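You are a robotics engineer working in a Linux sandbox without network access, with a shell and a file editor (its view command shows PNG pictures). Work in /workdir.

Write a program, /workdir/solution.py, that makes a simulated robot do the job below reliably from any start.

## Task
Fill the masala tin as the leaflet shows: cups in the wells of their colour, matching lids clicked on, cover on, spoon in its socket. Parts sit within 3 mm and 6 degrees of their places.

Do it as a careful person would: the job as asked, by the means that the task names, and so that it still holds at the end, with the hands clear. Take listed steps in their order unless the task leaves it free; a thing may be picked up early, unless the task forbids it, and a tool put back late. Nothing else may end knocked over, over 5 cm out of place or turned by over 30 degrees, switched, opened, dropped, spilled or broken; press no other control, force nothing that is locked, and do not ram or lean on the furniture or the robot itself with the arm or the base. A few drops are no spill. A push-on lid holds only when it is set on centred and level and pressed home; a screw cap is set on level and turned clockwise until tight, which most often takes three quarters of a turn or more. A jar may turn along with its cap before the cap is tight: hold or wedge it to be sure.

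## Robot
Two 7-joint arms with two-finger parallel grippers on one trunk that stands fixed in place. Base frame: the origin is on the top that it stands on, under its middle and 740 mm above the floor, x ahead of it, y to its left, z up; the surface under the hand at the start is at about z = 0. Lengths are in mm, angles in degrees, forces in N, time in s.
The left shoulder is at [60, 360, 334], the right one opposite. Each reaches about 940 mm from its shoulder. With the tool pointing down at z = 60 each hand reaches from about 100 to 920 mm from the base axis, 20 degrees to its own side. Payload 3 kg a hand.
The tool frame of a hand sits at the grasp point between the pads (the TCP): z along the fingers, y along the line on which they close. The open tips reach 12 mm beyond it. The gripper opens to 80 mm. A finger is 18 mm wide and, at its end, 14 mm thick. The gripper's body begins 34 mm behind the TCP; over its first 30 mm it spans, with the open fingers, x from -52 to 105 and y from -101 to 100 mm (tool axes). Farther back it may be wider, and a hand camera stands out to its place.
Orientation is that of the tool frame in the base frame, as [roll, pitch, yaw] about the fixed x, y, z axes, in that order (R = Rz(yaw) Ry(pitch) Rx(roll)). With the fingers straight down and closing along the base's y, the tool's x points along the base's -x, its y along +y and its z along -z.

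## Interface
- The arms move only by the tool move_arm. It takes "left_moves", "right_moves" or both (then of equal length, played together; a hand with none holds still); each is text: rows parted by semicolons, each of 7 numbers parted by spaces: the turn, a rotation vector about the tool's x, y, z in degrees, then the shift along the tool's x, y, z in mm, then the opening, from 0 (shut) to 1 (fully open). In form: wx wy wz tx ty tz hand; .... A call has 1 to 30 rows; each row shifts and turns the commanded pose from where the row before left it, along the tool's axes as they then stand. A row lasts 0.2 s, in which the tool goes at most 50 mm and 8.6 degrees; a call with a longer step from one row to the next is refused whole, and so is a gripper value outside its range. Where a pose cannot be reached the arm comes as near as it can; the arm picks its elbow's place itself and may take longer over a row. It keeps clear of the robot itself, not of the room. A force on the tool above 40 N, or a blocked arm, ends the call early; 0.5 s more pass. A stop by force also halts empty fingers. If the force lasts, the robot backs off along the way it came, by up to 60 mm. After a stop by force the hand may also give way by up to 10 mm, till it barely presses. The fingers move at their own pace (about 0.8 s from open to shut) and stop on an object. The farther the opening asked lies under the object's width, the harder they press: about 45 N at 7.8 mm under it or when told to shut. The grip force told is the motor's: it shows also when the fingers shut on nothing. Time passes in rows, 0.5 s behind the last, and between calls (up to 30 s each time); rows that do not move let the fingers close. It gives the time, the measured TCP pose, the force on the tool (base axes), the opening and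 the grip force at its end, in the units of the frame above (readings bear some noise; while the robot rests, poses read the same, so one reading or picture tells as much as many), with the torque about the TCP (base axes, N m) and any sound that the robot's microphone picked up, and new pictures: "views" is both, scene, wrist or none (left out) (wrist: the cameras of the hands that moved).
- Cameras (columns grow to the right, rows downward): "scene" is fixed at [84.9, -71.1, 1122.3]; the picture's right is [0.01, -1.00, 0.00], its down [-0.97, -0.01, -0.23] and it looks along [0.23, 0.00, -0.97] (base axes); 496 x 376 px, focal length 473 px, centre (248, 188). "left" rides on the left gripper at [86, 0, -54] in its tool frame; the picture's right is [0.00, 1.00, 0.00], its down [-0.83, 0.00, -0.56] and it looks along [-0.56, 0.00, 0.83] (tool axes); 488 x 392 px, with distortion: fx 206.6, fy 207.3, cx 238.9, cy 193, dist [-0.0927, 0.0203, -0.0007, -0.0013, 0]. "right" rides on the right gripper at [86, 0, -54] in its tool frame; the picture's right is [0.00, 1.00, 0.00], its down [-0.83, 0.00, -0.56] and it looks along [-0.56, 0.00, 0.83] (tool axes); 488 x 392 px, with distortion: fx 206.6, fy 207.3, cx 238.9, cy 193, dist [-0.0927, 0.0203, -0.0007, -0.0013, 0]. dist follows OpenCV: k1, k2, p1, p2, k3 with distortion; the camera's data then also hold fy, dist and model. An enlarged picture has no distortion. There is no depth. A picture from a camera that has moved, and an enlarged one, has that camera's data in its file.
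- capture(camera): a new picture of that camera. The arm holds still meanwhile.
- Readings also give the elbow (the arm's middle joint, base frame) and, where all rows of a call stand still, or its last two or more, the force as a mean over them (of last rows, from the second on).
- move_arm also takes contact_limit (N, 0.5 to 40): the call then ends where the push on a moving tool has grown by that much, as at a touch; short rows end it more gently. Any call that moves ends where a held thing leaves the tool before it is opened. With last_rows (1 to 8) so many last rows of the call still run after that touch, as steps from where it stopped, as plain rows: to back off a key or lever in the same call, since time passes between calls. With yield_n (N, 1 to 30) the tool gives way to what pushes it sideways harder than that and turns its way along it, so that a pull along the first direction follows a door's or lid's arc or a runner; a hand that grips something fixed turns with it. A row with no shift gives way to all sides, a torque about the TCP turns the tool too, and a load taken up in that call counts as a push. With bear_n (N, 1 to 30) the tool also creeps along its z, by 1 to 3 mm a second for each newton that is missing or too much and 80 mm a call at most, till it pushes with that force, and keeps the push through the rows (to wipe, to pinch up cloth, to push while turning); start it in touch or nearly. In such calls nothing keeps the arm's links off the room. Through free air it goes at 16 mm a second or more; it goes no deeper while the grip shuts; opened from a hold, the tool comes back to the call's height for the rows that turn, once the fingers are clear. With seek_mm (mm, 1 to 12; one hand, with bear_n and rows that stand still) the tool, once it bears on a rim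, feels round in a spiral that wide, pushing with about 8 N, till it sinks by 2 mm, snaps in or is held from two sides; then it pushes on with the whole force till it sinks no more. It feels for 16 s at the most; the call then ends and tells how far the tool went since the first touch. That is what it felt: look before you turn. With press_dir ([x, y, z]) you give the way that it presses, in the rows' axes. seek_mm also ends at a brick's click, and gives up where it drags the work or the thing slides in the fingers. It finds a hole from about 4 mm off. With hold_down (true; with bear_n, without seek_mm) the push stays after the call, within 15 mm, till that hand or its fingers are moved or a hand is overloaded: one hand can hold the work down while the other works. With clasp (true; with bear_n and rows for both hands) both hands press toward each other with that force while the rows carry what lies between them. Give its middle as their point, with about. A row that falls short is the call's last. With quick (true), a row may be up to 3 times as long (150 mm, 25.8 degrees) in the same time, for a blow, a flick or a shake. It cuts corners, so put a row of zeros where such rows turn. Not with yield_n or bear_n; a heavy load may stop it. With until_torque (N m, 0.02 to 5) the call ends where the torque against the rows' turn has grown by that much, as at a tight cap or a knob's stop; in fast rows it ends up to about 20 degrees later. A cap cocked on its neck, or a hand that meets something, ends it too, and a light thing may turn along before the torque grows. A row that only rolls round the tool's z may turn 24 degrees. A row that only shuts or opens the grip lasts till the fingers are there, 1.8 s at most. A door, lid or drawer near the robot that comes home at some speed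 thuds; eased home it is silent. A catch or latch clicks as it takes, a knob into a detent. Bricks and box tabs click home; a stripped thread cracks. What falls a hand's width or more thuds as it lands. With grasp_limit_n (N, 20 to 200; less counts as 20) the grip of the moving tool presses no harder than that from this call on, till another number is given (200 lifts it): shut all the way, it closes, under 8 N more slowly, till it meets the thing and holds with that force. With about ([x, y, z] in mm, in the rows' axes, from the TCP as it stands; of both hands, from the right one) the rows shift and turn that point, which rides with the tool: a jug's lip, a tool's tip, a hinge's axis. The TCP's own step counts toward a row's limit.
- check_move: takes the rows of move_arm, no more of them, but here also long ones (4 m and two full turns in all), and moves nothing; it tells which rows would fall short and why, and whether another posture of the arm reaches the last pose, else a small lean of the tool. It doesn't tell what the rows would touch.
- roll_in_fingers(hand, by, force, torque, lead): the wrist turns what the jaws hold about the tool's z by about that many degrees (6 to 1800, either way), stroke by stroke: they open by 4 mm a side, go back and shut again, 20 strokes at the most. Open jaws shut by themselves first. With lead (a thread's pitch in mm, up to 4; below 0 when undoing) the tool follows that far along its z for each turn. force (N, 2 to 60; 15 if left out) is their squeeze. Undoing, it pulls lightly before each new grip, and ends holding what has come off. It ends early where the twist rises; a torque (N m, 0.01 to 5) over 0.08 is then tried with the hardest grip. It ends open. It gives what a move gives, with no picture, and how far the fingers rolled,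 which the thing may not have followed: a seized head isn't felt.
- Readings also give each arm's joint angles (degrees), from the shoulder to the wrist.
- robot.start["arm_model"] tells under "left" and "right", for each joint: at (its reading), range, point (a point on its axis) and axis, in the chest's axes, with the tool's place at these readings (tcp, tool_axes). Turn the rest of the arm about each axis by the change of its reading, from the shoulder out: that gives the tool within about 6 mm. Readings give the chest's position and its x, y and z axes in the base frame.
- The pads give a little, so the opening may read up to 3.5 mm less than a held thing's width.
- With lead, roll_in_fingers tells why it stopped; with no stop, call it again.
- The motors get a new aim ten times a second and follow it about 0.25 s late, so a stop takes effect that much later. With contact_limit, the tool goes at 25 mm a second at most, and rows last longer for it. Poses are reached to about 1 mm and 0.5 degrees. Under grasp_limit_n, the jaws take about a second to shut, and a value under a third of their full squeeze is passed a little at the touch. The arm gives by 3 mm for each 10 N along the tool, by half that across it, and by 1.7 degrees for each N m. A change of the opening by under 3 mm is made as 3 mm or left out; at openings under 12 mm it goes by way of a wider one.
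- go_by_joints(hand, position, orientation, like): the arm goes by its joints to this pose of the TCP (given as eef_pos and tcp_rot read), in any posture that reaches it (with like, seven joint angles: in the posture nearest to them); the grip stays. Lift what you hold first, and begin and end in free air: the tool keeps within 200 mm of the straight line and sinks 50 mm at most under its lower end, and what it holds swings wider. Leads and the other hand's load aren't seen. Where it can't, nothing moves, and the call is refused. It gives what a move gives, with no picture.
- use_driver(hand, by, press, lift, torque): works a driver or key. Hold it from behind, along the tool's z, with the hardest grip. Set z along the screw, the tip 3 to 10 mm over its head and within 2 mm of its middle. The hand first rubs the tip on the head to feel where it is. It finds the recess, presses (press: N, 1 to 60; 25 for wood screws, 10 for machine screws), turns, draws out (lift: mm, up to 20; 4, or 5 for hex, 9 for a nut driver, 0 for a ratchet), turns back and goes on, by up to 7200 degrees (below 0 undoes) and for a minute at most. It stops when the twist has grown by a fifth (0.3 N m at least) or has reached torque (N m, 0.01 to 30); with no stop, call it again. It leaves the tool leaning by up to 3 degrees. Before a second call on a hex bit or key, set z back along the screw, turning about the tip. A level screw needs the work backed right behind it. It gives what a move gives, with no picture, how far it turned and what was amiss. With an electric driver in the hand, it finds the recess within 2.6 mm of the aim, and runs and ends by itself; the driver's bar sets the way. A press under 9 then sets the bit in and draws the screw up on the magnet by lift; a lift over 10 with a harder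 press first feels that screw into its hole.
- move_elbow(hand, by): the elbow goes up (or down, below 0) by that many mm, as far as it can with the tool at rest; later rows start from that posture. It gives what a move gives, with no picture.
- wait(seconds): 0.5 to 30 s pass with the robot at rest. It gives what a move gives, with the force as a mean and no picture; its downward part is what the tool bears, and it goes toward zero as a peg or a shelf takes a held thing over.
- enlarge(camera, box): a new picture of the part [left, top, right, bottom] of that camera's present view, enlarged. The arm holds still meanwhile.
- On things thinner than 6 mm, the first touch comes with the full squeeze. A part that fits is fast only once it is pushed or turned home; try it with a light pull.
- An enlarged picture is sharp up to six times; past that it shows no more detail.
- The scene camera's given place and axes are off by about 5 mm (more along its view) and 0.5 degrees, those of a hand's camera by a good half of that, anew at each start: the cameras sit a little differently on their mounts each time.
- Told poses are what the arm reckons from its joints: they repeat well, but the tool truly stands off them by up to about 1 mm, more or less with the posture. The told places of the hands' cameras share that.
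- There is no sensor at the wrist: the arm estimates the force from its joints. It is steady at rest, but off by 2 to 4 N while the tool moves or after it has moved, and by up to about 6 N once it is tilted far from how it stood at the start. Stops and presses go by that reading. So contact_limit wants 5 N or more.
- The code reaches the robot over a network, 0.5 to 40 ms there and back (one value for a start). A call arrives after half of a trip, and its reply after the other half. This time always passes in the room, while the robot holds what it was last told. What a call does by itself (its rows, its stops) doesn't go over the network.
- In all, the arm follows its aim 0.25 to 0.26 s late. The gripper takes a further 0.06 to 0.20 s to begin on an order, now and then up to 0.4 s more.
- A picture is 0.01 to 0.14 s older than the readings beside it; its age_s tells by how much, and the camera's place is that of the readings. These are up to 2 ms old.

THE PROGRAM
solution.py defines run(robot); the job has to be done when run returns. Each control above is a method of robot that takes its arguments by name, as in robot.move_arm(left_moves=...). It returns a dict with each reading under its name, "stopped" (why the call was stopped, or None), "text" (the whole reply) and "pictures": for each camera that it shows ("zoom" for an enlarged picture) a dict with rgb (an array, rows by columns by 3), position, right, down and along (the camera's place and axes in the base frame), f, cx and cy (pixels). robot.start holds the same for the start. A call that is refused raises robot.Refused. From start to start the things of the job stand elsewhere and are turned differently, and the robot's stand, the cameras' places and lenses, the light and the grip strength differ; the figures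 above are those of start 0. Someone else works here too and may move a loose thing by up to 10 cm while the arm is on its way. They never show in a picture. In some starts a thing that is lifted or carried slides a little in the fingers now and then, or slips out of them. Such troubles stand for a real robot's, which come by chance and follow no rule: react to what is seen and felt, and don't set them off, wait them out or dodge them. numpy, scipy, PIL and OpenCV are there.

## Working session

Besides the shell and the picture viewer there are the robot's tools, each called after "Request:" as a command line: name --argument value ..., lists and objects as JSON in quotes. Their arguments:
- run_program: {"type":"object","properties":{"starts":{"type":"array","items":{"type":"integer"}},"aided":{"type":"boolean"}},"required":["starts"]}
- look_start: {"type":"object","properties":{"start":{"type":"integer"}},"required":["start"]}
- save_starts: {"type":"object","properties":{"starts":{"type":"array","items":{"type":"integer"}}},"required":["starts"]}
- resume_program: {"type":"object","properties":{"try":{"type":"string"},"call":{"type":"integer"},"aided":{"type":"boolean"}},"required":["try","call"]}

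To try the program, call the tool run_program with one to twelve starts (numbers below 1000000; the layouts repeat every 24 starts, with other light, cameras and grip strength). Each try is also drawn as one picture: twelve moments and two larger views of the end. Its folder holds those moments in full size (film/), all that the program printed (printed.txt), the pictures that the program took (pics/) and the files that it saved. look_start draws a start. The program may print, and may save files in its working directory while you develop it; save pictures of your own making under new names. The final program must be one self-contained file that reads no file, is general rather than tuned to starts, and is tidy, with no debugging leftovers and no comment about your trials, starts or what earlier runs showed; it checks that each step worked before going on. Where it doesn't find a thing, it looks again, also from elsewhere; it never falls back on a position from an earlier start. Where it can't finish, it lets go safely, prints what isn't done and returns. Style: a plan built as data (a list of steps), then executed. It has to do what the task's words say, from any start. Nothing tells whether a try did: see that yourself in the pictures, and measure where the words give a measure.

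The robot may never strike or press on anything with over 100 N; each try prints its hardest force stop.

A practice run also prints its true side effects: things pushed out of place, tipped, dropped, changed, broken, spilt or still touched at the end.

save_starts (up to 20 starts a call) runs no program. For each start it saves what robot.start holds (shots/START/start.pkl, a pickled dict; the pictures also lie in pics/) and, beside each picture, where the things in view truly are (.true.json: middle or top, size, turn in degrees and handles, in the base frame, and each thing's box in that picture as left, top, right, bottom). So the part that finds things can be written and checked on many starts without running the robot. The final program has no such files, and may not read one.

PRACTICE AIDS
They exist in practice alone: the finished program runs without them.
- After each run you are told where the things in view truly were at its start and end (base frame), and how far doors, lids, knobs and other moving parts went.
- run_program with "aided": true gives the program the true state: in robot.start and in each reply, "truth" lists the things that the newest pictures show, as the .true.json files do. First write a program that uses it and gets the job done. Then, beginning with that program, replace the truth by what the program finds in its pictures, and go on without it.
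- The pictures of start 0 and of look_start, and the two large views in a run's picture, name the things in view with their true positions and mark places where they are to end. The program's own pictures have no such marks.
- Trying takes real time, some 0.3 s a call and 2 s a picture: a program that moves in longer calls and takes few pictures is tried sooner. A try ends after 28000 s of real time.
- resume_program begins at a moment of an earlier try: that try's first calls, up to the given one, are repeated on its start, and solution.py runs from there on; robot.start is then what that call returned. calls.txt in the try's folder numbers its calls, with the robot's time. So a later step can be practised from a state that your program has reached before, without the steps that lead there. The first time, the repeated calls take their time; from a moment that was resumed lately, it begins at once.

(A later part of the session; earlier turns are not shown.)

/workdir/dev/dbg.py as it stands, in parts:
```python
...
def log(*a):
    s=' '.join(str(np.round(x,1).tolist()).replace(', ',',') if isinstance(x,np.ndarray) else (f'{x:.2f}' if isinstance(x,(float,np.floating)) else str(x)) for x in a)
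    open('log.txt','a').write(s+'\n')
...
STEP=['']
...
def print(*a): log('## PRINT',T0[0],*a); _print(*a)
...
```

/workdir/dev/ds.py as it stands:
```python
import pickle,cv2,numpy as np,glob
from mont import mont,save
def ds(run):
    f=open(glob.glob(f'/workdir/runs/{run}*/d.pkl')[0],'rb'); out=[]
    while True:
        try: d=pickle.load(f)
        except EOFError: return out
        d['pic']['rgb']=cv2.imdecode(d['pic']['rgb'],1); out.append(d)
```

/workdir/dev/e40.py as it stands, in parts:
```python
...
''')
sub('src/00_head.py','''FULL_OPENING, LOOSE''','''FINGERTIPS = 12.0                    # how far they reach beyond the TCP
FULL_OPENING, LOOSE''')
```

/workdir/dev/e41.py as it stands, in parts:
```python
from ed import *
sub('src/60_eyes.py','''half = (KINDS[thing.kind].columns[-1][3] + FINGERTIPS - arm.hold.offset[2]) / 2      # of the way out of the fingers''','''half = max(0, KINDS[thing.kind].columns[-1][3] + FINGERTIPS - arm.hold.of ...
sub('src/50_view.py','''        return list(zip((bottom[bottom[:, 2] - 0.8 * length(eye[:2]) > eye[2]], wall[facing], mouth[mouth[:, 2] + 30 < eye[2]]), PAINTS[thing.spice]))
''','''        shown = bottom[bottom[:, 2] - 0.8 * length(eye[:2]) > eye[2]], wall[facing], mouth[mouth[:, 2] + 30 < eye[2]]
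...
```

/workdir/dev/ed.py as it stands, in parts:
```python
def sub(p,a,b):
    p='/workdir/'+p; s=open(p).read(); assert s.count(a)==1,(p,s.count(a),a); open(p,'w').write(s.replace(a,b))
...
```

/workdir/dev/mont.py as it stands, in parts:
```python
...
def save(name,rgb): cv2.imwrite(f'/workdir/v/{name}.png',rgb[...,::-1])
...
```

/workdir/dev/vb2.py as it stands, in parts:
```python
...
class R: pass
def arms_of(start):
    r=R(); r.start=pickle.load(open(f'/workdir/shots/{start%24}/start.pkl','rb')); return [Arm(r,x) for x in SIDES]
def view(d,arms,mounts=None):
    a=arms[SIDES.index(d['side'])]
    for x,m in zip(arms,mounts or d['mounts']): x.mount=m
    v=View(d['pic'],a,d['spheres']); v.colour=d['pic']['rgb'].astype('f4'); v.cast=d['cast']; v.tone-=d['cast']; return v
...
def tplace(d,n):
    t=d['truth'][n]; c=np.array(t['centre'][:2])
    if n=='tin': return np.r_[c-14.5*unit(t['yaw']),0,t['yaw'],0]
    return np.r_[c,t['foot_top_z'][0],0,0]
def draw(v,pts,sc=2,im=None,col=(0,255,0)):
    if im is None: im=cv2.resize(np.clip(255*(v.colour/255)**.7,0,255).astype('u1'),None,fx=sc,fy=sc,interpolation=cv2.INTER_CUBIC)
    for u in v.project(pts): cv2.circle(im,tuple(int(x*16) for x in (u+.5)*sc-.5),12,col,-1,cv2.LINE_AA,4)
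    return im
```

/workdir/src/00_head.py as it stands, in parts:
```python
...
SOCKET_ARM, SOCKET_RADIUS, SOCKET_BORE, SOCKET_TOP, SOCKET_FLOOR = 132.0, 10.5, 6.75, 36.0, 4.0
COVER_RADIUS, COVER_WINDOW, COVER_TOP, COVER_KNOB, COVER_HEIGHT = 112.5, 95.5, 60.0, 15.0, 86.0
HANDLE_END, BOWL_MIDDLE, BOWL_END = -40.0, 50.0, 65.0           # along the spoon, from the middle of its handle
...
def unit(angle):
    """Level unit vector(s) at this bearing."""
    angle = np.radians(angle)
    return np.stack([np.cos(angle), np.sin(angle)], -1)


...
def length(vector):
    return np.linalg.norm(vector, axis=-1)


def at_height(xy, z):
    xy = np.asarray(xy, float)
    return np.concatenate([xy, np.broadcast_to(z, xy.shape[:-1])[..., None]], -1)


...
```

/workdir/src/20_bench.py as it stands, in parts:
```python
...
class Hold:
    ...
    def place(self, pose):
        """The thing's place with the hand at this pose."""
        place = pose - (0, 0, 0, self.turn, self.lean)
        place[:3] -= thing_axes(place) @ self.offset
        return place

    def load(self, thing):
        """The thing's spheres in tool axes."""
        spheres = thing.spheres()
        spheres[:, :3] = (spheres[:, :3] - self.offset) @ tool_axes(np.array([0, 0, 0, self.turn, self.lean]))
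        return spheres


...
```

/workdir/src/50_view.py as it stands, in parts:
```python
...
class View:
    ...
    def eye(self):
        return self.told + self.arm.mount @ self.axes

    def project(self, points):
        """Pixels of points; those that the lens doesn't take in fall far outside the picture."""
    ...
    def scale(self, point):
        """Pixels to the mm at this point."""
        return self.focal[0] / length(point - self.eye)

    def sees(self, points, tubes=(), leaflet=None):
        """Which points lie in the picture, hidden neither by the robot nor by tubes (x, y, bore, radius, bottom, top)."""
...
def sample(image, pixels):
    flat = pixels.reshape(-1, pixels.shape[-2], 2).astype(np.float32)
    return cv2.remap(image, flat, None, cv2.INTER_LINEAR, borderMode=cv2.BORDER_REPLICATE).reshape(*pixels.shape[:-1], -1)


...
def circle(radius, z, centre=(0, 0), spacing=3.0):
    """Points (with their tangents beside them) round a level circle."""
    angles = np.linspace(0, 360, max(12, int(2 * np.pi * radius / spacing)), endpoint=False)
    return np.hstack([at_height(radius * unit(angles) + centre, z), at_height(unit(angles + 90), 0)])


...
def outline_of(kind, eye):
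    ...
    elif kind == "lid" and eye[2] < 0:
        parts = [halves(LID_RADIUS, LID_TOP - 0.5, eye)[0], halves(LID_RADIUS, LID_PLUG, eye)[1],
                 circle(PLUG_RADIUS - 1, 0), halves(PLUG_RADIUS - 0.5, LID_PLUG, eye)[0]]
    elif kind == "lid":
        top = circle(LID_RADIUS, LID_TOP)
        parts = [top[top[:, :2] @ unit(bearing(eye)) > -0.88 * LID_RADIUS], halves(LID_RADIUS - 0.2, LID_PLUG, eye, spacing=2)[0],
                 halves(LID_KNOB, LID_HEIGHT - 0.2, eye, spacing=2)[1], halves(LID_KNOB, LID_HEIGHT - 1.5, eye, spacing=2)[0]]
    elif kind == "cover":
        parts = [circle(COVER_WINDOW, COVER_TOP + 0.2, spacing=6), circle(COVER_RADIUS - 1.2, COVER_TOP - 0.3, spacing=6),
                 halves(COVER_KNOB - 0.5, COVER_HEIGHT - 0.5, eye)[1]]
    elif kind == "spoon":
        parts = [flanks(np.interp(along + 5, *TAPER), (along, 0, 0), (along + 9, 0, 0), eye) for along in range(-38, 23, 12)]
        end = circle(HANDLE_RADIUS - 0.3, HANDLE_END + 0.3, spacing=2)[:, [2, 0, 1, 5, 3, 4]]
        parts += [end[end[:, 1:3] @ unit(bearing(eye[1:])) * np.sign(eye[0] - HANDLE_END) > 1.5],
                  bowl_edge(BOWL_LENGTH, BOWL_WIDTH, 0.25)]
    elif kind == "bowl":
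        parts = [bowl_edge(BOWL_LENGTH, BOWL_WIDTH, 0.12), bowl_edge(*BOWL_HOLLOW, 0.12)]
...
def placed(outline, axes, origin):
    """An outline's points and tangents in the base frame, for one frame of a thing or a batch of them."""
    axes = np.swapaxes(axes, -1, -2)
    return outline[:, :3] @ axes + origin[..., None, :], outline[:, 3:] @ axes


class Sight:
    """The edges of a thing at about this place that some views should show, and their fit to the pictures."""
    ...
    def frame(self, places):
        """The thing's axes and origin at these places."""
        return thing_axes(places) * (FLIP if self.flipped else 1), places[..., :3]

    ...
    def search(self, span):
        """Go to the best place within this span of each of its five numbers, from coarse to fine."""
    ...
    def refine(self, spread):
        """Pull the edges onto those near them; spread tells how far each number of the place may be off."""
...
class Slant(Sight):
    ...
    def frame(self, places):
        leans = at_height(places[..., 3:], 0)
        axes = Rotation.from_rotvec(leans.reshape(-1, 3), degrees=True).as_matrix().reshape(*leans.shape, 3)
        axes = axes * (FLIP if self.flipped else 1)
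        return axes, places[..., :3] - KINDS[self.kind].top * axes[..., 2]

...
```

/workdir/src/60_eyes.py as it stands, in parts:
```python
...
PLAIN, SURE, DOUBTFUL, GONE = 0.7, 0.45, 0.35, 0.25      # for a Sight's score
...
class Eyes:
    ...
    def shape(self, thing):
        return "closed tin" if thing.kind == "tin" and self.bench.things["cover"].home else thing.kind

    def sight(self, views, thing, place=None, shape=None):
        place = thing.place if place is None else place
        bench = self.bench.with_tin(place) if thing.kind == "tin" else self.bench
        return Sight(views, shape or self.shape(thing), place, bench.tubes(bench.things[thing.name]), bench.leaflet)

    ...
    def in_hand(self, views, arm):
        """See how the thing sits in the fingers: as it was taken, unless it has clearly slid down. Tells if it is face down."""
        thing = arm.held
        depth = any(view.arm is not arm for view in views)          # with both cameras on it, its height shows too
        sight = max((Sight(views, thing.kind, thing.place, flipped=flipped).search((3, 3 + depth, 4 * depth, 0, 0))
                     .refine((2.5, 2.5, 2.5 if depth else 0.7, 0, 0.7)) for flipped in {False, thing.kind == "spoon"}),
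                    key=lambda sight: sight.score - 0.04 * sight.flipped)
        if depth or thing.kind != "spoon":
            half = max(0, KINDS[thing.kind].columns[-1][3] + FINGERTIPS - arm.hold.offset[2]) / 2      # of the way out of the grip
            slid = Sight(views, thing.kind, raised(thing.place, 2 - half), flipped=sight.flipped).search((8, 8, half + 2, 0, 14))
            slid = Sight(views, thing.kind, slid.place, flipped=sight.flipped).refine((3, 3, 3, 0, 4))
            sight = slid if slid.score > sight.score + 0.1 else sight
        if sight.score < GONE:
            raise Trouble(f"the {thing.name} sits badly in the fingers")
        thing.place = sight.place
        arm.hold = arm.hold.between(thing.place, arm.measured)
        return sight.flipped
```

```bash
cd /workdir; for s in 166 159 156; do L=runs/037_start$s/log.txt; n=$(grep -n "STEP cover" $L | head -1 | cut -d: -f1); m=$(grep -n "STEP spoon into" $L | head -1 | cut -d: -f1); sed -n "$((m-17)),$((m))p" $L | cut -c1-190; done; grep -h "is_home cover" runs/03[067]*/log.txt | cut -c1-100
```

```text
      r move 675.80 [426.5,-492.4,77.1,749.9,-0.4] F [-1.3,-2.3,0.9] w 56.20 {'contact_limit': 8.0} 
      r move 676.90 [426.4,-492.4,77.2,749.9,-0.4] F [-1.4,-2.0,2.4] w 28.80  
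      r move 678.30 [426.6,-492.3,163.4,749.9,-0.4] F [0.0,-1.5,-3.9] w 28.80  
      r move 680.40 [342.5,-160.8,162.8,748.6,-0.1] F [2.0,-3.3,-4.0] w 28.80  
      pic 120
      pic 121
    in hand False [0.85, 0.81, 0.8] [-0.1,0.5,0.9,0.0,-0.3] err [-1.7 -0.4  1.5] tilt 0
    confirm tin True 0.69 0.00 by [-0.6,0.1,0.0,0.3] err [ 0.3 -0.3  0. ] tilt 0
      r move 682.40 [343.2,-160.6,163.0,748.6,-0.1] F [1.3,-2.9,-4.5] w 28.80  
      r move 685.10 [343.5,-161.0,111.3,748.7,-0.1] F [0.4,-2.0,-3.7] w 28.80 {'contact_limit': 8.0} 
      r move 685.80 [343.5,-160.9,111.5,748.7,-0.1] F [0.4,-1.9,-3.7] w 28.80  
      r move 688.40 [343.8,-161.5,93.0,748.6,-0.1] F [0.6,-0.8,-2.7] w 28.80 {'contact_limit': 8.0} ["stopped in row 9 (right hand): the force on the tool changed by as much as was asked; th
#  lower True dz 0.73 dxy [0.1,-0.2] snap False
      r move 689.80 [343.8,-161.5,93.0,748.7,-0.5] F [0.5,-1.4,0.7] w 37.80  
      r move 690.70 [343.5,-160.8,123.3,748.6,-0.6] F [0.8,-1.6,-0.5] w 37.80  
      pic 122
#   is_home cover True 0.83 [0.7,-0.1] err [-2.5  0.2  0. ] tilt 0
# STEP spoon into its socket 690.70
      r move 719.90 [451.9,-532.7,77.1,375.1,-0.1] F [0.7,1.3,1.0] w 55.70 {'contact_limit': 8.0} 
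      r move 721.00 [451.5,-532.5,76.4,375.1,-0.1] F [-1.2,3.4,6.2] w 29.20  
      r move 722.40 [452.2,-533.0,163.0,375.1,0.0] F [0.5,1.1,-5.4] w 29.20  
      r move 724.90 [347.3,-158.7,163.1,374.4,0.0] F [0.6,0.7,-4.2] w 29.20  
      pic 123
      pic 124
    in hand False [0.8, 0.76, 0.45] [-0.0,0.2,1.2,0.0,-0.0] err [-1.3 -0.4  1.9] tilt 0
    confirm tin True 0.58 0.00 by [-0.6,1.7,0.0,0.1] err [0.6 0.2 0. ] tilt 0
      r move 726.90 [347.0,-156.6,163.3,374.4,0.0] F [0.0,1.0,-3.3] w 29.20  
      r move 729.60 [346.6,-156.9,111.1,374.4,0.0] F [-1.3,2.4,-2.2] w 29.20 {'contact_limit': 8.0} 
      r move 730.30 [346.4,-156.8,109.6,374.4,0.0] F [-1.8,1.2,-2.1] w 29.20  
      r move 732.80 [347.4,-156.9,92.3,374.4,0.0] F [-0.4,0.5,-2.5] w 29.20 {'contact_limit': 8.0} ["stopped in row 9 (right hand): the force on the tool changed by as much as was asked; the
#  lower True dz 1.06 dxy [1.0,-0.2] snap False
      r move 733.70 [346.5,-156.1,92.2,374.4,0.2] F [0.7,0.8,0.2] w 38.20  
      r move 734.70 [346.3,-155.7,122.0,374.4,0.2] F [0.6,1.6,0.0] w 38.20  
      pic 125
#   is_home cover True 0.75 [1.5,-1.0] err [-2.1  0.7  0. ] tilt 0
# STEP spoon into its socket 734.70
      r move 672.20 [496.0,-304.3,77.1,44.7,-0.1] F [1.5,2.2,-0.1] w 56.30 {'contact_limit': 8.0} 
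      r move 673.30 [496.2,-304.2,77.1,44.7,0.3] F [1.1,1.9,-0.3] w 29.10  
      r move 674.60 [496.2,-304.0,163.8,44.7,0.4] F [0.7,1.0,-5.1] w 29.10  
      r move 677.10 [354.3,58.4,162.1,45.4,0.1] F [1.9,1.8,-3.7] w 29.10  
      pic 125
      pic 126
    in hand False [0.88, 0.8, 0.77] [0.5,-0.3,0.5,0.0,-0.4] err [-0.1  0.2  1.5] tilt 0
    confirm tin True 0.59 0.00 by [-0.6,-0.2,0.0,-0.3] err [0.5 1.1 0. ] tilt 0
      r move 679.00 [353.8,58.8,162.1,45.4,0.5] F [2.2,2.1,-3.0] w 29.10  
      r move 681.70 [353.6,58.6,110.7,45.4,0.5] F [1.2,0.6,-2.2] w 29.10 {'contact_limit': 8.0} 
      r move 682.40 [353.1,57.5,111.7,45.4,1.2] F [-0.2,0.9,-3.3] w 29.10  
      r move 685.00 [352.4,57.7,93.4,45.4,1.1] F [1.3,-2.1,-2.6] w 29.10 {'contact_limit': 8.0} ["stopped in row 9 (right hand): the force on the tool changed by as much as was asked; the co
#  lower True dz 0.77 dxy [-0.1,0.3] snap False
      r move 686.50 [352.4,57.7,93.4,45.4,1.1] F [0.9,-1.9,0.3] w 38.10  
      r move 687.40 [352.7,56.8,123.7,45.4,1.1] F [-0.1,-1.0,-1.2] w 38.10  
      pic 127
#   is_home cover True 0.86 [0.3,0.7] err [-0.5 -0.4  0. ] tilt 0
# STEP spoon into its socket 687.40
#   is_home cover True 0.86 [-1.1,0.3] err [-0.1 -0.   0. ] tilt 0
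#   is_home cover True 0.84 [-0.6,-0.5] err [0.2 0.6 0. ] tilt 0
#   is_home cover True 0.87 [-0.0,0.2] err [ 0.3 -1.5  0. ] tilt 0
#   is_home cover True 0.87 [0.7,0.3] err [-1.4 -0.9  0. ] tilt 0
#   is_home cover True 0.89 [1.0,-0.1] err [-1.6 -0.2  0. ] tilt 0
#   is_home cover True 0.89 [-0.5,0.2] err [-0.7 -0.5  0. ] tilt 0
#   is_home cover True 0.86 [-0.0,-0.4] err [-0.5 -1.   0. ] tilt 0
#   is_home cover True 0.89 [1.2,-0.5] err [-0.5  2.1  0. ] tilt 0
#   is_home cover True 0.85 [0.4,0.3] err [-0.2 -1.2  0. ] tilt 0
#   is_home cover True 0.82 [0.5,0.8] err [ 0.3 -2.   0. ] tilt 0
#   is_home cover True 0.83 [0.2,-0.5] err [-2.4 -0.5  0. ] tilt 0
#   is_home cover True 0.89 [1.3,-0.1] err [-1.5 -0.6  0. ] tilt 0
#   is_home cover True 0.89 [0.3,-0.4] err [-2.5 -0.3  0. ] tilt 0
#   is_home cover True 0.88 [0.5,1.1] err [-1.2 -2.4  0. ] tilt 0
#   is_home cover True 0.86 [0.3,0.7] err [-0.5 -0.4  0. ] tilt 0
#   is_home cover True 0.86 [-0.3,-0.3] err [0.2 0.3 0. ] tilt 0
#   is_home cover True 0.84 [0.5,-0.2] err [-1.2 -1.   0. ] tilt 0
#   is_home cover True 0.75 [1.5,-1.0] err [-2.1  0.7  0. ] tilt 0
#   is_home cover True 0.87 [0.3,0.3] err [-1.  -1.7  0. ] tilt 0
#   is_home cover True 0.83 [-0.0,0.5] err [ 0.  -0.6  0. ] tilt 0
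#   is_home cover True 0.88 [0.1,0.4] err [-0.3 -0.6  0. ] tilt 0
#   is_home cover True 0.87 [0.7,-0.6] err [-1.7 -0.4  0. ] tilt 0
#   is_home cover True 0.89 [0.7,-0.5] err [-0.9 -0.5  0. ] tilt 0
#   is_home cover True 0.87 [0.6,-1.7] err [-1.5  1.7  0. ] tilt 0
#   is_home cover True 0.83 [0.7,-0.1] err [-2.5  0.2  0. ] tilt 0
#   is_home cover True 0.89 [0.4,-0.7] err [-2.3  0.5  0. ] tilt 0
```

```bash
cd /workdir; cat > dev/k5.py <<'E'
import re,glob,numpy as np
np.set_printoptions(suppress=True,precision=1,linewidth=200)
rows=[];lid=[]
for f in sorted(glob.glob('/workdir/runs/03[0467]*/log.txt')):
    step='';h=0;ih=None
    for l in open(f):
        if l.startswith('# STEP'): step=l[7:]
        m=re.search(r' (move|go_b) [\d.]+ (\[[^]]*\])',l)
        if m: h=eval(m.group(2))[3]
        m=re.search(r'in hand \w+ (\[[^]]*\]) (\[[^]]*\]) err (\[[^]]*\]|\?)',l)
        if m:
            sc=eval(m.group(1))
            if 'lid' in step and sc[1]<0.55: lid.append((f[14:25],step.split()[0],sc[1],sc[2],m.group(2),m.group(3)))
            if step.startswith('cover') and m.group(3)!='?': ih=np.fromstring(m.group(3)[1:-1],sep=' '); by=np.array(eval(m.group(2))); hh=h
        m=re.search(r'confirm tin True .* err (\[[^]]*\])',l)
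        if m and step.startswith('cover'): te=np.fromstring(m.group(1)[1:-1],sep=' ')
        m=re.search(r'is_home cover True \S+ (\[[^]]*\]) err (\[[^]]*\])',l)
        if m and ih is not None:
            e=np.fromstring(m.group(2)[1:-1],sep=' '); u=np.radians(hh); R=np.array([[np.cos(u),np.sin(u)],[-np.sin(u),np.cos(u)]])
            rows.append(np.r_[(hh+180)%360-180,R@by[:2],by[2],by[4],R@ih[:2],ih[2],R@te[:2],R@(te-e)[:2],R@np.array(eval(m.group(1)))])
rows=np.array(rows); print('h | by a p z pitch | inhand err a p z | tin err a p | final off a p | seen off'); print(rows); print(rows.mean(0)); print(rows.std(0))
for x in lid: print(*x)
E
dev/py k5.py
```

```text
h | by a p z pitch | inhand err a p z | tin err a p | final off a p | seen off
[[ 62.6  -0.5   0.4  -0.6  -0.1  -1.2   1.2   1.1   0.2   0.8   0.2   0.7  -0.2   1.1]
 [ 29.4  -0.1   0.4   0.4  -0.1  -0.1   0.    0.7   1.6   0.4   1.1  -0.1  -0.8  -0.1]
 [ 57.5   0.5  -0.9   0.2   0.1  -1.2  -0.4   1.1   0.4  -0.7   1.5   0.4   0.2   0.1]
 [ 28.4  -0.3   0.1  -0.1  -0.3  -1.8  -0.3   1.2  -0.1  -0.4   1.6  -0.3   0.8  -0.1]
 [ 24.9  -0.6  -0.8   0.3  -0.2  -1.4  -0.1  -0.   -0.2  -0.7   1.3  -1.2   0.9  -0.5]
 [ 27.6  -0.4   0.1   0.8  -0.1  -1.5   0.6   1.3  -0.2   0.1   0.7   0.2  -0.4   0.4]
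 [ 28.5  -0.2  -1.2   0.3  -0.6  -1.1  -0.7   0.6   0.8  -1.    1.7  -0.4  -0.2  -0.4]
 [-84.5   0.   -0.7   0.3  -0.   -2.3  -1.    0.8  -0.7   0.4   1.5   0.7   0.6   1.1]
 [136.1 -11.9   0.2   0.4   8.7  -7.5   0.9  23.    6.1   1.6   2.3   0.1  -5.3  -1.2]
 [ 74.7  -0.1   0.5   0.7  -0.1  -0.5  -0.    0.7   0.2   0.3   1.4   0.4   0.4  -0.3]
 [ 74.9   0.1  -0.9   0.4   0.1  -1.3  -0.9   0.4  -0.1  -1.4   1.7  -0.6   0.9  -0.3]
 [ 15.    0.1   0.1   1.4  -0.1  -1.8   0.3   1.7  -0.4   0.1   2.1  -0.    0.1  -0.5]
 [ 48.2   0.    0.1   0.6   0.2  -1.8   0.3   0.7  -0.6  -1.    0.8  -1.7   0.8  -1. ]
 [ 13.6   0.4   0.1   0.7  -0.1  -1.5  -0.7   1.2  -0.7   0.4   1.8   0.1   0.2  -0.5]
 [ 60.2  -0.3   0.5   0.   -0.2  -1.4   0.1   0.4  -0.    0.2   2.7   0.4   1.2   0.1]
 [ 45.4   0.1  -0.6   0.5  -0.4   0.1   0.2   1.5   1.1   0.4   1.8   0.3   0.7   0.3]
 [ 28.1   0.4  -0.    0.7   0.1  -1.2  -0.1   1.5  -0.2  -0.1  -0.5  -0.3  -0.4  -0.1]
 [ 74.8  -0.1   0.2   0.3   0.   -0.9   0.2   0.7  -0.5   0.1   0.7  -0.8  -0.1  -0.5]
 [ 14.4   0.    0.2   1.2  -0.   -1.4  -0.1   1.9   0.6   0.    2.5  -1.2   1.2  -1.3]
 [ 30.4   0.2  -0.3   0.6  -0.1  -0.4  -0.    0.9  -0.1  -0.2   1.6   0.8   0.4   0.1]
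 [ 62.6   0.    0.    0.3   0.1  -0.8   0.    0.1   1.1   0.    1.7   0.3   0.4   0.2]
 [ 29.4  -0.1  -0.    0.4  -0.2   0.    0.    1.3   1.7   0.1   2.2   0.5   0.3   0.3]
 [ 56.9   0.    0.7   0.6  -0.2  -1.3   0.9   1.9  -1.   -0.2   0.3  -1.4  -0.1  -0.9]
 [ 28.5   0.1  -0.    0.3  -0.3  -1.2   0.7   1.2   0.5  -0.3   1.6  -0.3   0.4  -0.8]
 [ 25.2   0.5   1.5   0.6   0.1  -0.9   1.    1.3   0.3   0.2   0.9  -2.   -0.2  -1.8]
 [ 28.6   0.2   0.5   0.9  -0.3  -1.7   0.5   1.5   0.1  -0.4   2.2  -1.8   0.6  -0.4]
 [ 16.3  -0.1   1.    0.3   0.2  -2.2   0.4   1.8  -1.1   0.3   1.   -0.8   0.2  -0.8]]
[38.4 -0.4  0.   0.5  0.2 -1.4  0.1  1.9  0.3 -0.   1.4 -0.3  0.1 -0.3]
[35.8  2.3  0.6  0.4  1.7  1.3  0.5  4.2  1.3  0.6  0.7  0.8  1.2  0.7]
030_start41 masala 0.5 0.44 [0.9,-0.9,1.1,0.0,0.3] [-0.3  0.1  1.4]
030_start41 mustard 0.41 0.66 [-0.3,-1.0,1.4,0.0,-1.0] [-0.1 -0.5  1.7]
030_start42 masala 0.36 0.55 [0.1,2.5,3.2,0.0,1.3] [-0.   3.5  3.3]
030_start42 coriander 0.5 0.48 [0.1,0.7,0.0,0.0,-0.3] ?
030_start43 masala 0.51 0.58 [-0.7,0.1,1.0,0.0,-0.1] [-0.9  0.3  0.9]
030_start43 coriander 0.54 0.65 [-0.2,0.4,1.5,0.0,-0.8] ?
030_start43 cumin 0.42 0.5 [1.4,-2.4,0.7,0.0,0.2] [ 0.8 -2.3  1.2]
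030_start44 turmeric 0.51 0.51 [-0.5,0.8,-0.2,0.0,-0.5] [-0.5 -0.6  0.2]
030_start44 masala 0.47 0.42 [-0.3,-0.4,1.1,0.0,0.2] [-0.6 -1.7  0.6]
030_start45 fennel 0.43 0.61 [0.6,-0.1,0.4,0.0,-1.5] [-0.2 -0.8  0.4]
030_start45 masala 0.5 0.52 [-0.5,-0.7,0.1,0.0,-0.1] [ 0.5 -0.1 -0.2]
030_start45 cumin 0.45 0.49 [-1.8,-0.3,-0.8,0.0,-0.0] [-0.7  0.1 -0.9]
030_start46 masala 0.45 0.55 [-0.8,-0.6,1.7,0.0,0.1] [-1.8 -1.   2.4]
030_start46 cumin 0.51 0.57 [1.6,1.4,0.2,0.0,0.2] [ 1.2  0.9 -0.3]
030_start47 fennel 0.54 0.48 [-0.1,-0.6,0.0,0.0,-0.2] [-0.1 -0.2  0.4]
030_start47 masala 0.38 0.52 [0.5,1.7,-0.1,0.0,-2.2] [ 0.7 -0.2 -0.2]
030_start50 mustard 0.45 0.61 [-0.3,-0.6,3.9,0.0,-7.7] [-0.7 -0.   3.9]
034_start28 chilli 0.48 0.51 [0.9,0.9,0.1,0.0,-0.0] [1.4 2.1 0.7]
034_start34 chilli 0.46 0.62 [-0.2,0.3,2.5,0.0,-2.0] [-0.4  0.3  0.8]
034_start36 masala 0.52 0.5 [-1.6,1.4,0.8,0.0,0.1] [-1.   1.9  1. ]
034_start36 coriander 0.5 0.62 [-2.9,-2.1,3.3,0.0,-12.8] ?
034_start40 mustard 0.54 0.55 [0.4,-0.9,-0.4,0.0,-0.0] [ 0.4 -0.8  2.3]
036_start12 masala 0.51 0.46 [0.2,0.4,1.0,0.0,0.1] [-0.4  0.2  1.6]
036_start12 fennel 0.5 0.42 [0.3,-0.3,0.3,0.0,-0.1] [0.3 0.3 0.4]
036_start12 masala 0.32 0.45 [0.6,-2.5,-21.9,0.0,-21.1] [  1.7  -2.7 -21.7]
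036_start12 chilli 0.52 0.58 [0.2,-0.6,-0.3,0.0,-0.1] [-0.6  2.   1.1]
036_start12 turmeric 0.52 0.49 [0.8,-0.8,0.0,0.0,0.5] [ 0.6 -1.  -0.1]
036_start12 fennel 0.46 0.5 [2.1,-0.4,0.4,0.0,-0.2] [ 2.  -0.5  0.5]
036_start13 masala 0.51 0.55 [0.9,-0.0,0.5,0.0,0.2] [-0.8 -0.5  1.2]
036_start13 cumin 0.43 0.49 [1.5,-2.3,0.2,0.0,-0.1] [-0.1 -2.7 -0.3]
036_start13 mustard 0.54 0.52 [1.3,-0.5,-0.2,0.0,0.5] [ 1.4 -0.   0.3]
036_start13 masala 0.32 0.56 [-1.3,-1.3,1.7,0.0,0.8] [-1.9 -2.2  2.2]
036_start13 cumin 0.54 0.58 [-0.6,-2.6,0.8,0.0,0.4] [ 0.2 -1.9  1.1]
036_start13 mustard 0.48 0.62 [0.8,-0.4,0.9,0.0,-4.8] [ 1.4 -0.9  0.4]
037_start15 chilli 0.54 0.5 [-0.4,0.6,0.6,0.0,-0.1] [0.6 1.2 0.5]
037_start15 masala 0.48 0.51 [0.3,-0.9,0.3,0.0,-0.2] [0.3 0.4 0.3]
037_start15 fennel 0.4 0.48 [1.4,1.5,-0.4,0.0,-0.2] [ 0.9  1.6 -0.5]
037_start15 chilli 0.5 0.57 [1.5,0.9,0.3,0.0,0.1] [2.2 1.1 0.7]
037_start15 masala 0.49 0.49 [-0.4,-0.9,0.8,0.0,0.3] [ 0.1 -0.7  1.6]
037_start16 masala 0.33 0.45 [4.3,-2.9,-13.8,0.0,-19.7] [  4.   -3.  -13.4]
037_start16 masala 0.35 0.26 [1.6,-0.5,0.0,0.0,-0.1] [ 11.5 -11.1  -5.1]
037_start16 masala 0.35 0.35 [2.5,0.2,-0.1,0.0,-0.1] [ 14.  -10.5  -5.5]
037_start16 masala 0.48 0.61 [-1.1,2.1,4.4,0.0,-2.8] [-1.1  2.4  5.1]
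037_start16 cumin 0.54 0.55 [-0.5,-1.2,-0.1,0.0,-0.2] [-0.1 -1.2  0.2]
037_start16 chilli 0.54 0.59 [0.6,0.8,0.0,0.0,-0.3] [ 1.6  0.9 -0.3]
037_start16 mustard 0.45 0.62 [-0.9,-0.6,4.0,0.0,-9.7] [-0.7 -0.4  5. ]
037_start16 cumin 0.51 0.59 [0.5,-0.0,0.7,0.0,-0.0] [1.3 1.4 0.8]
037_start16 turmeric 0.51 0.46 [-0.0,0.5,-0.3,0.0,-0.4] [ 0.8 -0.3  0. ]
037_start16 masala 0.53 0.48 [-0.2,-0.8,1.2,0.0,-0.1] [-1.  -2.   1.6]
037_start16 cumin 0.54 0.58 [0.3,-0.4,0.2,0.0,-0.1] [ 0.1 -0.3  0.2]
037_start16 mustard 0.53 0.48 [0.3,-0.2,0.6,0.0,-0.3] [ 0.9 -1.5  0.6]
037_start16 turmeric 0.51 0.56 [1.1,-2.2,-0.0,0.0,0.1] [ 1.  -2.7 -0.4]
037_start16 masala 0.49 0.53 [0.7,-2.0,0.4,0.0,0.2] [ 0.5 -1.7  0.6]
037_start16 cumin 0.53 0.56 [-0.4,-1.2,0.1,0.0,-0.1] [-0.3 -1.6  0.1]
037_start16 fennel 0.53 0.64 [-0.6,-0.6,1.1,0.0,-0.7] [-1.1 -0.   1.4]
037_start16 masala 0.34 0.41 [1.2,2.3,-0.0,0.0,-0.4] [-0.3  2.   0.3]
037_start16 cumin 0.5 0.51 [0.8,0.2,0.1,0.0,-0.2] [-0.1  0.6 -0.3]
037_start16 mustard 0.44 0.53 [1.2,-1.2,0.4,0.0,-0.0] [ 1.8 -1.   0.3]
037_start16 masala 0.52 0.54 [1.1,-0.3,1.0,0.0,0.3] [ 1.3 -0.4  1.1]
```

```bash
cd /workdir; cat > dev/k6.py <<'E'
from vb2 import *
import os
cache='/tmp/cov.pkl'
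if not os.path.exists(cache):
    out=[]
    for run in sorted(glob.glob('/workdir/runs/03[067]_start*')):
        D=ds(os.path.basename(run)); s=int(run.split('start')[1])
        for i,d in enumerate(D):
            if d['tag'].startswith('cover') and 'cover' in d['seen']: out.append((s,d,D[i-1]['cast']))
    pickle.dump(out,open(cache,'wb'))
out=pickle.load(open(cache,'rb')); print(len(out))
arms=arms_of(0)
# mean profile of the slope across radius, by the angle of view, on the plane of the top
R_=np.arange(90,118,0.25); bins=[-1.5,-0.6,-0.3,0,0.3,0.7,1.2,2,4]
acc=np.zeros((len(bins),len(R_)-2)); cnt=np.zeros(len(bins))
for s,d,c in out:
    if d['zoom'] or d['held']: continue
    v=view(d,arms); p=tplace(d,'cover'); 
    for a in range(0,360,3):
        u=unit(a); P=at_height(p[:2]+R_[:,None]*u,p[2]+COVER_TOP)
        if not v.sees(P[[0,-1]]).all() or v.scale(P[50])<1.3: continue
        t=sample(v.tone,v.project(P)[None])[0]; g=length(t[2:]-t[:-2]); g/=g.max()+1e-3
        k=np.digitize((P[50,:2]-v.eye[:2])@u/(v.eye[2]-P[50,2]),bins)%len(bins); acc[k]+=g; cnt[k]+=1
r=R_[1:-1]
for k in range(len(bins)):
    if cnt[k]>20:
        g=acc[k]/cnt[k]; pk=[(r[i],round(g[i],2)) for i in range(1,len(g)-1) if g[i]>=g[i-1] and g[i]>g[i+1] and g[i]>0.2]
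        print(bins[k-1],bins[k],int(cnt[k]),[(float(a),float(b)) for a,b in pk])
s,d,c=out[2]; v=view(d,arms); sg=Sight([v],'cover',tplace(d,'cover')); a=draw(v,placed(sg.parts[0][1],*sg.frame(sg.place))[0],1.6)
s,d,c=out[4]; v=view(d,arms); sg=Sight([v],'cover',tplace(d,'cover')); b=draw(v,placed(sg.parts[0][1],*sg.frame(sg.place))[0],1.6)
save('a',np.hstack([a,cv2.resize(b,a.shape[1::-1])]))
E
dev/py k6.py
```

```text
168
0 0.3 769 [(96.5, 0.54), (112.0, 0.44)]
0.3 0.7 1236 [(96.25, 0.62), (111.75, 0.41)]
0.7 1.2 311 [(96.25, 0.68), (111.75, 0.42)]
```

View /workdir/v/a.png

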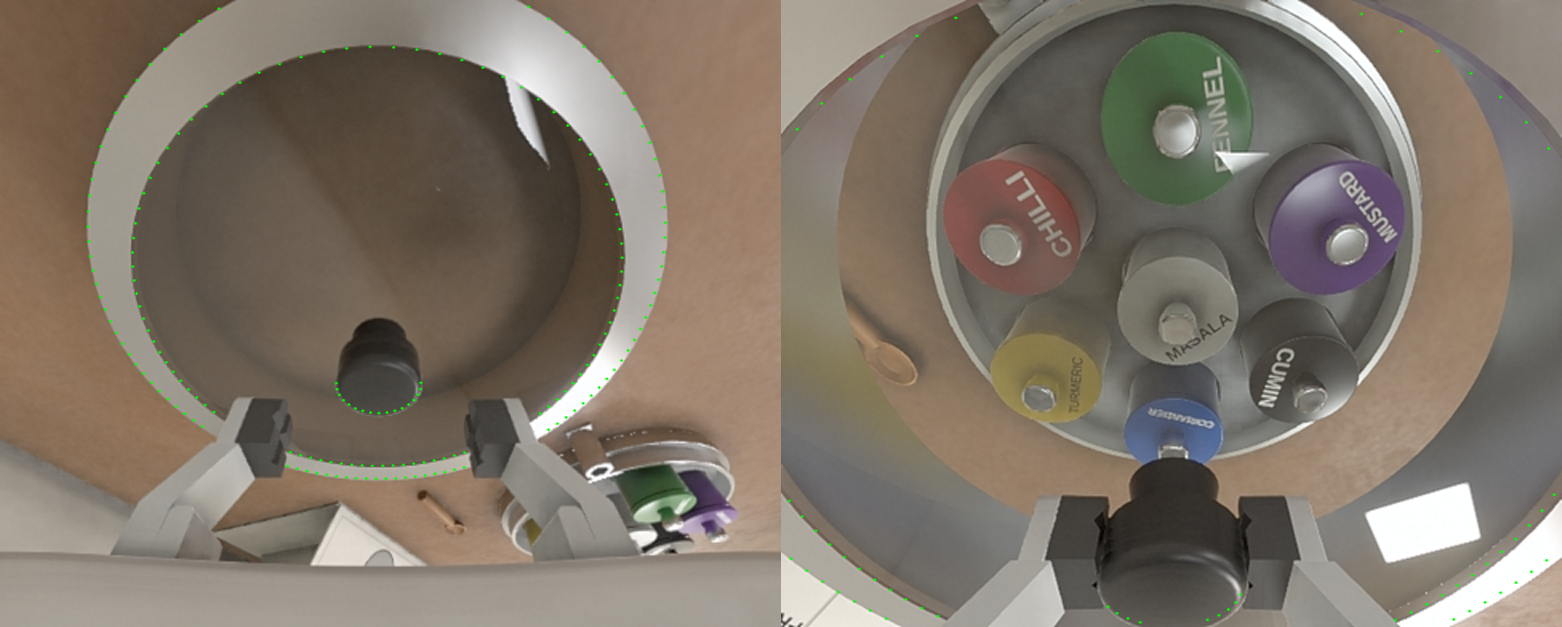

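```bash
cd /workdir; cat > dev/e42.py <<'E'
from ed import *
sub('src/00_head.py','112.5, 95.5, 60.0','112.5, 96.4, 60.0')
sub('src/50_view.py','''[circle(COVER_WINDOW, COVER_TOP + 0.2, spacing=6), circle(COVER_RADIUS - 1.2, COVER_TOP - 0.3, spacing=6),''','''[circle(COVER_WINDOW, COVER_TOP, spacing=6), circle(COVER_RADIUS - 0.5, COVER_TOP - 0.3, spacing=6),''')
sub('src/60_eyes.py','sight = slid if slid.score > sight.score + 0.1 else sight','sight = slid if slid.score > max(sight.score, DOUBTFUL) + 0.18 else sight')
E
dev/py e42.py; cat > dev/k7.py <<'E'
from vb2 import *
out=pickle.load(open('/tmp/cov.pkl','rb')); arms=arms_of(0)
A=[];B=[];C=[]
for i,(s,d,c) in enumerate(out):
    h=d['pose'][3]; R=np.array([unit(h),unit(h+90)]); p=tplace(d,'cover'); g=d['things']['cover'][0]
    if d['held'] and d['zoom']:
        vs=[view(out[i-1][1],arms),view(d,arms)]; vs[1].tone-=c
        f=Sight(vs,'cover',g).search((3,3,0,0,0)).refine((2.5,2.5,0.7,0,0.7)); A.append(np.r_[R@(f.place-p)[:2],(f.place-p)[2],f.place[4],f.score])
    elif not d['held'] and not d['zoom'] and d['pose'][2]<130:
        f=Sight([view(d,arms)],'cover',g).search((5,5,0,0,0)).refine((5,5,0,0,0)); (B if p[2]<5 else C).append(np.r_[R@(f.place-p)[:2],f.score])
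np.set_printoptions(precision=2)
for X in(A,B,C): X=np.array(X); print(len(X),X.mean(0),X.std(0))
E
dev/py k7.py
```

```text
26 [-0.47  0.08  0.62  0.    0.81] [0.61 0.52 0.51 0.24 0.03]
28 [-0.08  0.01  0.9 ] [0.66 0.48 0.02]
26 [-0.12  0.02  0.87] [0.64 0.57 0.02]
```

```bash
cd /workdir; L=runs/037_start158/log.txt; n=$(grep -n "cumin cup slipped" $L | head -1 | cut -d: -f1); sed -n "$((n-3)),$((n+95))p" $L | grep -v -e "      pic" -e "go_b" | cut -c1-210; echo; grep -e "confirm tin" -e "STEP" -e "##" runs/037_start159/log.txt | cut -c1-130 | tail -22
```

```text
      r move 319.70 [171.0,163.0,32.1,434.9,0.0] F [1.1,0.8,-0.9] w 49.30  
      r move 320.80 [171.6,161.7,98.6,434.9,-0.0] F [0.1,0.9,-1.0] w 49.30  
      r move 323.20 [310.2,265.9,97.6,493.3,-0.1] F [1.0,1.7,-0.3] w 7.80  ['stopped in row 10 (right hand): the held thing left the tool; the commanded pose is now the measured one']
## PRINT 323.20 cumin cup into its well: the cumin cup slipped
      r move 324.50 [310.7,266.1,150.4,493.4,-0.3] F [0.6,1.1,-0.3] w 0.00  
      l move 325.40 [340.3,499.9,599.8,384.9,-0.2] F [-1.0,-0.2,-0.5] w 80.10  
## fallen cumin cup True 3 36s [295.8,271.2,8.5,-91.3,21.3] true ([297.0, 256.0, 35.0], [14.0, 56.0], 0, True)
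#  take cumin cup right [295.8,271.2,8.5,-91.3,21.3] lean 0.00 turn 0.00 h 133.68 merit 34.41 to [500.0,282.0,23.0,180.0,0.0]
      r move 377.20 [340.1,-499.3,599.5,334.9,0.0] F [-1.0,2.9,-0.8] w 69.20  
    confirm cumin cup True 0.51 0.18 by [-2.7,2.6,0.0,0.0] err [-3.9 17.8 -5.5] tilt 0
      r move 383.60 [293.1,266.5,105.5,493.7,-0.1] F [2.4,1.4,-0.3] w 69.20  
      r move 385.90 [292.9,266.4,60.0,493.7,-0.1] F [0.1,1.2,-0.2] w 69.20 {'contact_limit': 8.0} 
    confirm cumin cup True 0.50 0.39 by [-5.6,1.5,0.0,0.0] err [-9.5 19.3 -5.5] tilt 0
      r move 387.70 [289.7,267.3,42.1,493.7,-0.1] F [0.2,0.4,0.3] w 69.20 {'contact_limit': 8.0} ["stopped in row 1 (right hand): the force on the tool changed by as much as was asked; the commanded pose now li
## PRINT 387.70 cumin cup into its well: the hand met something over the cumin cup
      r move 389.20 [292.8,266.6,106.0,493.7,-0.1] F [-0.1,-0.2,-1.0] w 69.20  
      r move 399.40 [339.9,-500.0,600.1,335.0,-0.1] F [-0.6,1.9,0.6] w 80.10  
## fallen cumin cup True 5 53s [296.0,256.0,9.8,0.0,0.0] true ([297.0, 256.0, 35.0], [14.0, 56.0], 0, True)
#  take cumin cup right [296.0,256.0,9.8,0.0,0.0] lean 0.00 turn 0.00 h 330.00 merit 24.19 to [315.4,269.7,36.0,315.2,0.0]
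      r move 447.40 [294.4,294.0,170.0,609.9,0.3] F [1.1,1.7,0.4] w 59.10  
    confirm cumin cup True 0.68 0.32 by [2.9,-1.9,0.0,0.0] err [ 1.9 -2.  -4.2] tilt 0
      r move 455.60 [299.8,254.0,118.2,689.8,0.0] F [-0.4,1.3,-1.2] w 59.10  
      r move 458.00 [299.6,254.6,72.2,689.8,0.0] F [1.9,1.0,-0.2] w 59.10 {'contact_limit': 8.0} 
    confirm cumin cup True 0.83 0.23 by [2.1,0.0,0.0,0.0] err [ 4.  -2.  -4.2] tilt 0
      r move 459.90 [301.0,254.6,42.6,689.8,0.0] F [-2.5,2.5,-0.8] w 59.10 {'contact_limit': 8.0} 
      r move 461.50 [301.8,254.6,42.4,689.8,0.0] F [-0.9,3.4,-0.1] w 48.70  
      r move 462.60 [299.3,254.4,98.4,689.8,-0.1] F [1.9,1.0,-0.6] w 48.70  
      r move 463.50 [315.9,270.2,98.2,675.3,0.2] F [-2.4,2.8,0.0] w 48.70  
    in hand False [0.83, 0.57, 0.6] [1.2,0.0,0.6,0.0,0.3] err [ 4.7 -3.4 -2.8] tilt 0
    confirm tin True 0.76 0.00 by [-0.4,-0.9,0.0,-0.3] err [-0.3 -1.4  0. ] tilt 0
      r move 465.00 [315.1,268.9,98.6,675.3,0.1] F [-0.6,1.7,0.0] w 48.70  
      r move 467.50 [315.2,268.8,50.5,675.2,0.0] F [0.3,1.9,-1.0] w 48.70 {'contact_limit': 8.0} 
      r move 468.20 [314.3,268.7,50.0,675.2,-0.4] F [0.6,1.1,-1.6] w 48.70  
      r move 470.00 [313.9,269.2,42.7,675.2,-0.2] F [0.9,2.5,1.1] w 48.70 {'contact_limit': 8.0} ["stopped in row 6 (right hand): the force on the tool changed by as much as was asked; the commanded pose now li
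      r move 484.10 [303.6,268.5,42.5,675.0,-0.3] F [0.3,-1.2,6.2] w 48.70 {'bear_n': 12, 'seek_mm': 5} ['the right tool went since the first touch: [-10.6, -1.3, -0.2]']
      r move 485.40 [303.6,268.3,42.6,675.0,-0.5] F [0.4,1.7,2.1] w 48.70 {'bear_n': 2} 
#  lower False dz 6.62 dxy [-10.7,-0.4] snap False
      r move 487.10 [315.3,268.5,97.1,675.4,-0.6] F [-0.2,0.5,-2.3] w 48.70  
    in hand False [0.76, 0.56, 0.61] [0.5,0.1,0.2,0.0,0.3] err [ 4.9 -3.3 -2.6] tilt 1
    confirm tin True 0.77 0.00 by [-0.0,0.6,0.0,0.1] err [-0.4 -0.9  0. ] tilt 0
      r move 488.50 [315.1,268.7,97.0,675.4,-0.6] F [-0.1,0.6,-2.1] w 48.70  
      r move 491.00 [314.4,268.5,48.9,675.4,-0.6] F [1.8,3.0,-0.9] w 48.70 {'contact_limit': 8.0} 
      r move 491.80 [313.6,269.0,49.5,675.4,-0.6] F [1.4,2.1,-0.7] w 48.70  
      r move 493.50 [314.3,270.6,42.8,675.4,-0.5] F [0.3,0.2,0.6] w 48.70 {'contact_limit': 8.0} ["stopped in row 6 (right hand): the force on the tool changed by as much as was asked; the commanded pose now li
      r move 500.90 [317.5,266.3,32.1,675.4,-0.4] F [0.6,1.4,0.2] w 48.70 {'bear_n': 12, 'seek_mm': 5} ['the right tool went since the first touch: [3.4, -4.3, -10.1]', 'stopped in row 2 (right hand): it sank a
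#  lower True dz -3.64 dxy [3.9,-2.9] snap False
      r move 501.80 [317.5,266.3,32.0,675.4,-0.4] F [0.3,2.1,-0.5] w 58.80  
      r move 503.10 [317.1,266.2,104.2,675.4,-0.4] F [0.1,0.3,-0.6] w 58.80  
#   is_home cumin cup True 0.72 [-0.6,0.3] err [ 1.2 -0.6  0. ] tilt 0
# STEP mustard cup into its well 503.10
#  take mustard cup left [415.3,474.1,0.0,0.0,0.0] lean 0 turn 0.00 h 330.00 merit 51.05 to [470.0,72.0,32.0,270.0,0.0]
      l move 511.30 [339.7,499.7,599.9,744.8,0.0] F [-0.4,-0.3,-0.1] w 59.10  
    confirm mustard cup True 0.76 0.14 by [-0.0,0.9,0.0,0.0] err [1.2 1.  0. ] tilt 0
    confirm mustard lid True 0.88 0.07 by [0.7,-0.2,0.0,0.0] err [-0.1  2.7  0. ] tilt 0
      l move 515.20 [415.2,475.0,107.9,690.0,0.2] F [0.7,-0.4,-0.3] w 59.10  
      l move 517.60 [415.2,475.0,62.1,690.0,0.2] F [1.8,-1.3,0.5] w 59.10 {'contact_limit': 8.0} 

    confirm tin True 0.74 0.00 by [-0.4,1.0,0.0,-0.3] err [ 1.  -0.6  0. ] tilt 0
# STEP chilli lid onto its cup 381.90
    confirm tin True 0.65 0.00 by [-0.7,1.6,0.0,0.4] err [0.4 1.  0. ] tilt 0
# STEP turmeric lid onto its cup 440.30
    confirm tin True 0.66 0.00 by [-0.4,-0.9,0.0,0.1] err [0.  0.1 0. ] tilt 0
# STEP masala lid onto its cup 470.60
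    confirm tin True 0.72 0.00 by [0.6,-0.0,0.0,-0.3] err [0.7 0.1 0. ] tilt 0
# STEP coriander lid onto its cup 543.10
## PRINT 560.10 coriander lid onto its cup: the coriander lid slipped
## fallen coriander lid True 4 19s [339.4,109.4,-0.0,0.0,0.0] true ([337.0, 150.0, 12.0], [0.0, 24.0], 0, False)
    confirm tin True 0.63 0.00 by [-0.1,-2.0,0.0,-0.1] err [ 0.6 -1.9  0. ] tilt 0
# STEP cumin lid onto its cup 622.20
    confirm tin True 0.67 0.00 by [0.5,2.6,0.0,0.5] err [1.1 0.6 0. ] tilt 0
# STEP mustard lid onto its cup 675.20
    confirm tin True 0.61 0.00 by [0.1,-2.2,0.0,-0.3] err [ 1.2 -1.5  0. ] tilt 0
# STEP cover onto the tin 705.90
    confirm tin True 0.58 0.00 by [-0.6,1.7,0.0,0.1] err [0.6 0.2 0. ] tilt 0
# STEP spoon into its socket 734.70
    confirm tin True 0.81 0.00 by [2.1,-1.0,0.0,-1.0] err [ 2.7 -0.9  0. ] tilt 0
# STEP spoon facing as shown 798.70
# STEP hands clear 804.60
## PRINT 809.80 The masala tin is filled and closed.
```

```bash
cd /workdir; cat > dev/k8.py <<'E'
from vb2 import *
import sys
for run in ('037_start159','037_start157','037_start163'):
    last=None
    for d in ds(run):
        if 'tin' in d['seen']:
            c=(d['truth']['tin']['centre'],d['truth']['tin']['yaw'])
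            if last and (length(np.array(c[0])-last[0])>1.5): print(run,d['n'],d['t'],d['tag'],last,c)
            last=c
E
dev/py k8.py; L=runs/037_start159/log.txt; n=$(grep -n "STEP spoon into" $L | head -1 | cut -d: -f1); tail -n +$n $L | tail -32 | grep -v "      pic" | cut -c1-200
```

```text
037_start159 28 177.9 fennel cup into its well ([344.0, -176.0, 18.0], -90.0) ([346.0, -171.0, 18.0], -91.0)
037_start157 58 316.6 mustard cup into its well ([339.0, -109.0, 18.0], -90.0) ([337.0, -106.0, 18.0], -91.0)
037_start163 71 427.2 mustard cup into its well ([341.0, 18.0, 18.0], -92.0) ([340.0, 20.0, 18.0], -93.0)
      r move 768.90 [449.2,-117.7,297.1,450.0,-44.7] F [-0.3,2.2,0.3] w 45.50  
      r move 772.50 [449.4,-179.1,299.3,390.0,0.0] F [0.1,2.0,0.0] w 45.50  
      r go_b 774.40 [467.9,-349.0,220.6,372.3,29.5] F [-0.1,3.2,0.7] w 45.50  
      r go_b 777.40 [340.0,-500.0,600.0,334.9,-0.2] F [1.2,1.3,0.0] w 45.50  
      l move 784.10 [354.9,-261.0,193.1,645.9,4.0] F [-0.4,0.4,-1.3] w 21.40  
      l move 785.20 [344.7,-288.7,189.3,629.1,-0.2] F [0.9,0.7,-1.3] w 21.40  
    in hand False [0.62, 0.74, 0.65] [-0.4,-2.3,-0.8,0.0,-0.7] err [-0.6 -1.3 -0.1] tilt 0.0 yaw -95.0
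    confirm tin True 0.81 0.00 by [2.1,-1.0,0.0,-1.0] err [ 2.7 -0.9  0. ] tilt 0
      l move 786.40 [344.6,-287.6,189.3,629.2,0.3] F [0.9,0.0,-1.3] w 21.40  
      l move 789.30 [344.6,-287.9,134.1,629.2,0.3] F [0.0,0.4,-0.4] w 21.40 {'contact_limit': 8.0} 
      l move 790.00 [345.7,-287.8,134.1,629.2,0.3] F [0.2,0.5,-0.5] w 21.40  
      l move 796.40 [345.8,-288.6,95.0,629.2,0.3] F [-0.3,2.2,4.3] w 21.40 {'contact_limit': 6} 
#  lower True dz 0.12 dxy [0.4,-0.0] snap True
      l move 797.70 [345.8,-288.5,94.9,629.2,0.3] F [1.0,0.5,-1.4] w 30.40  
      l move 798.70 [345.5,-288.2,120.9,629.2,0.3] F [0.1,0.6,-2.5] w 30.40  
#   is_home spoon True 0.92 [0.1,-0.7] err [ 0.  -0.3 -0.5] tilt 0.0 yaw -95.0
# STEP spoon facing as shown 798.70
      l move 799.90 [345.6,-288.3,121.1,629.2,0.3] F [0.1,0.6,-2.5] w 53.40  
      l go_b 801.50 [331.3,-274.7,140.6,673.5,0.2] F [0.1,-0.3,-0.3] w 53.40  
      l go_b 804.60 [359.1,-275.4,139.8,583.2,-0.1] F [-1.3,-1.0,-1.7] w 53.40  
# STEP hands clear 804.60
      l go_b 807.30 [567.0,292.9,494.8,684.4,0.2] F [-0.4,-0.3,-0.8] w 53.40  
      l go_b 809.80 [340.9,499.8,600.0,745.1,-0.3] F [-1.6,0.9,0.7] w 53.40  
## PRINT 809.80 The masala tin is filled and closed.
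# END 809.80 ['tin:[ 2.7 -0.9  0. ] tilt 0', 'cover:[-0.  -0.4  0. ] tilt 0', 'spoon:[ 0.  -0.3 -0.5] tilt 0.0 yaw -95.0']
```

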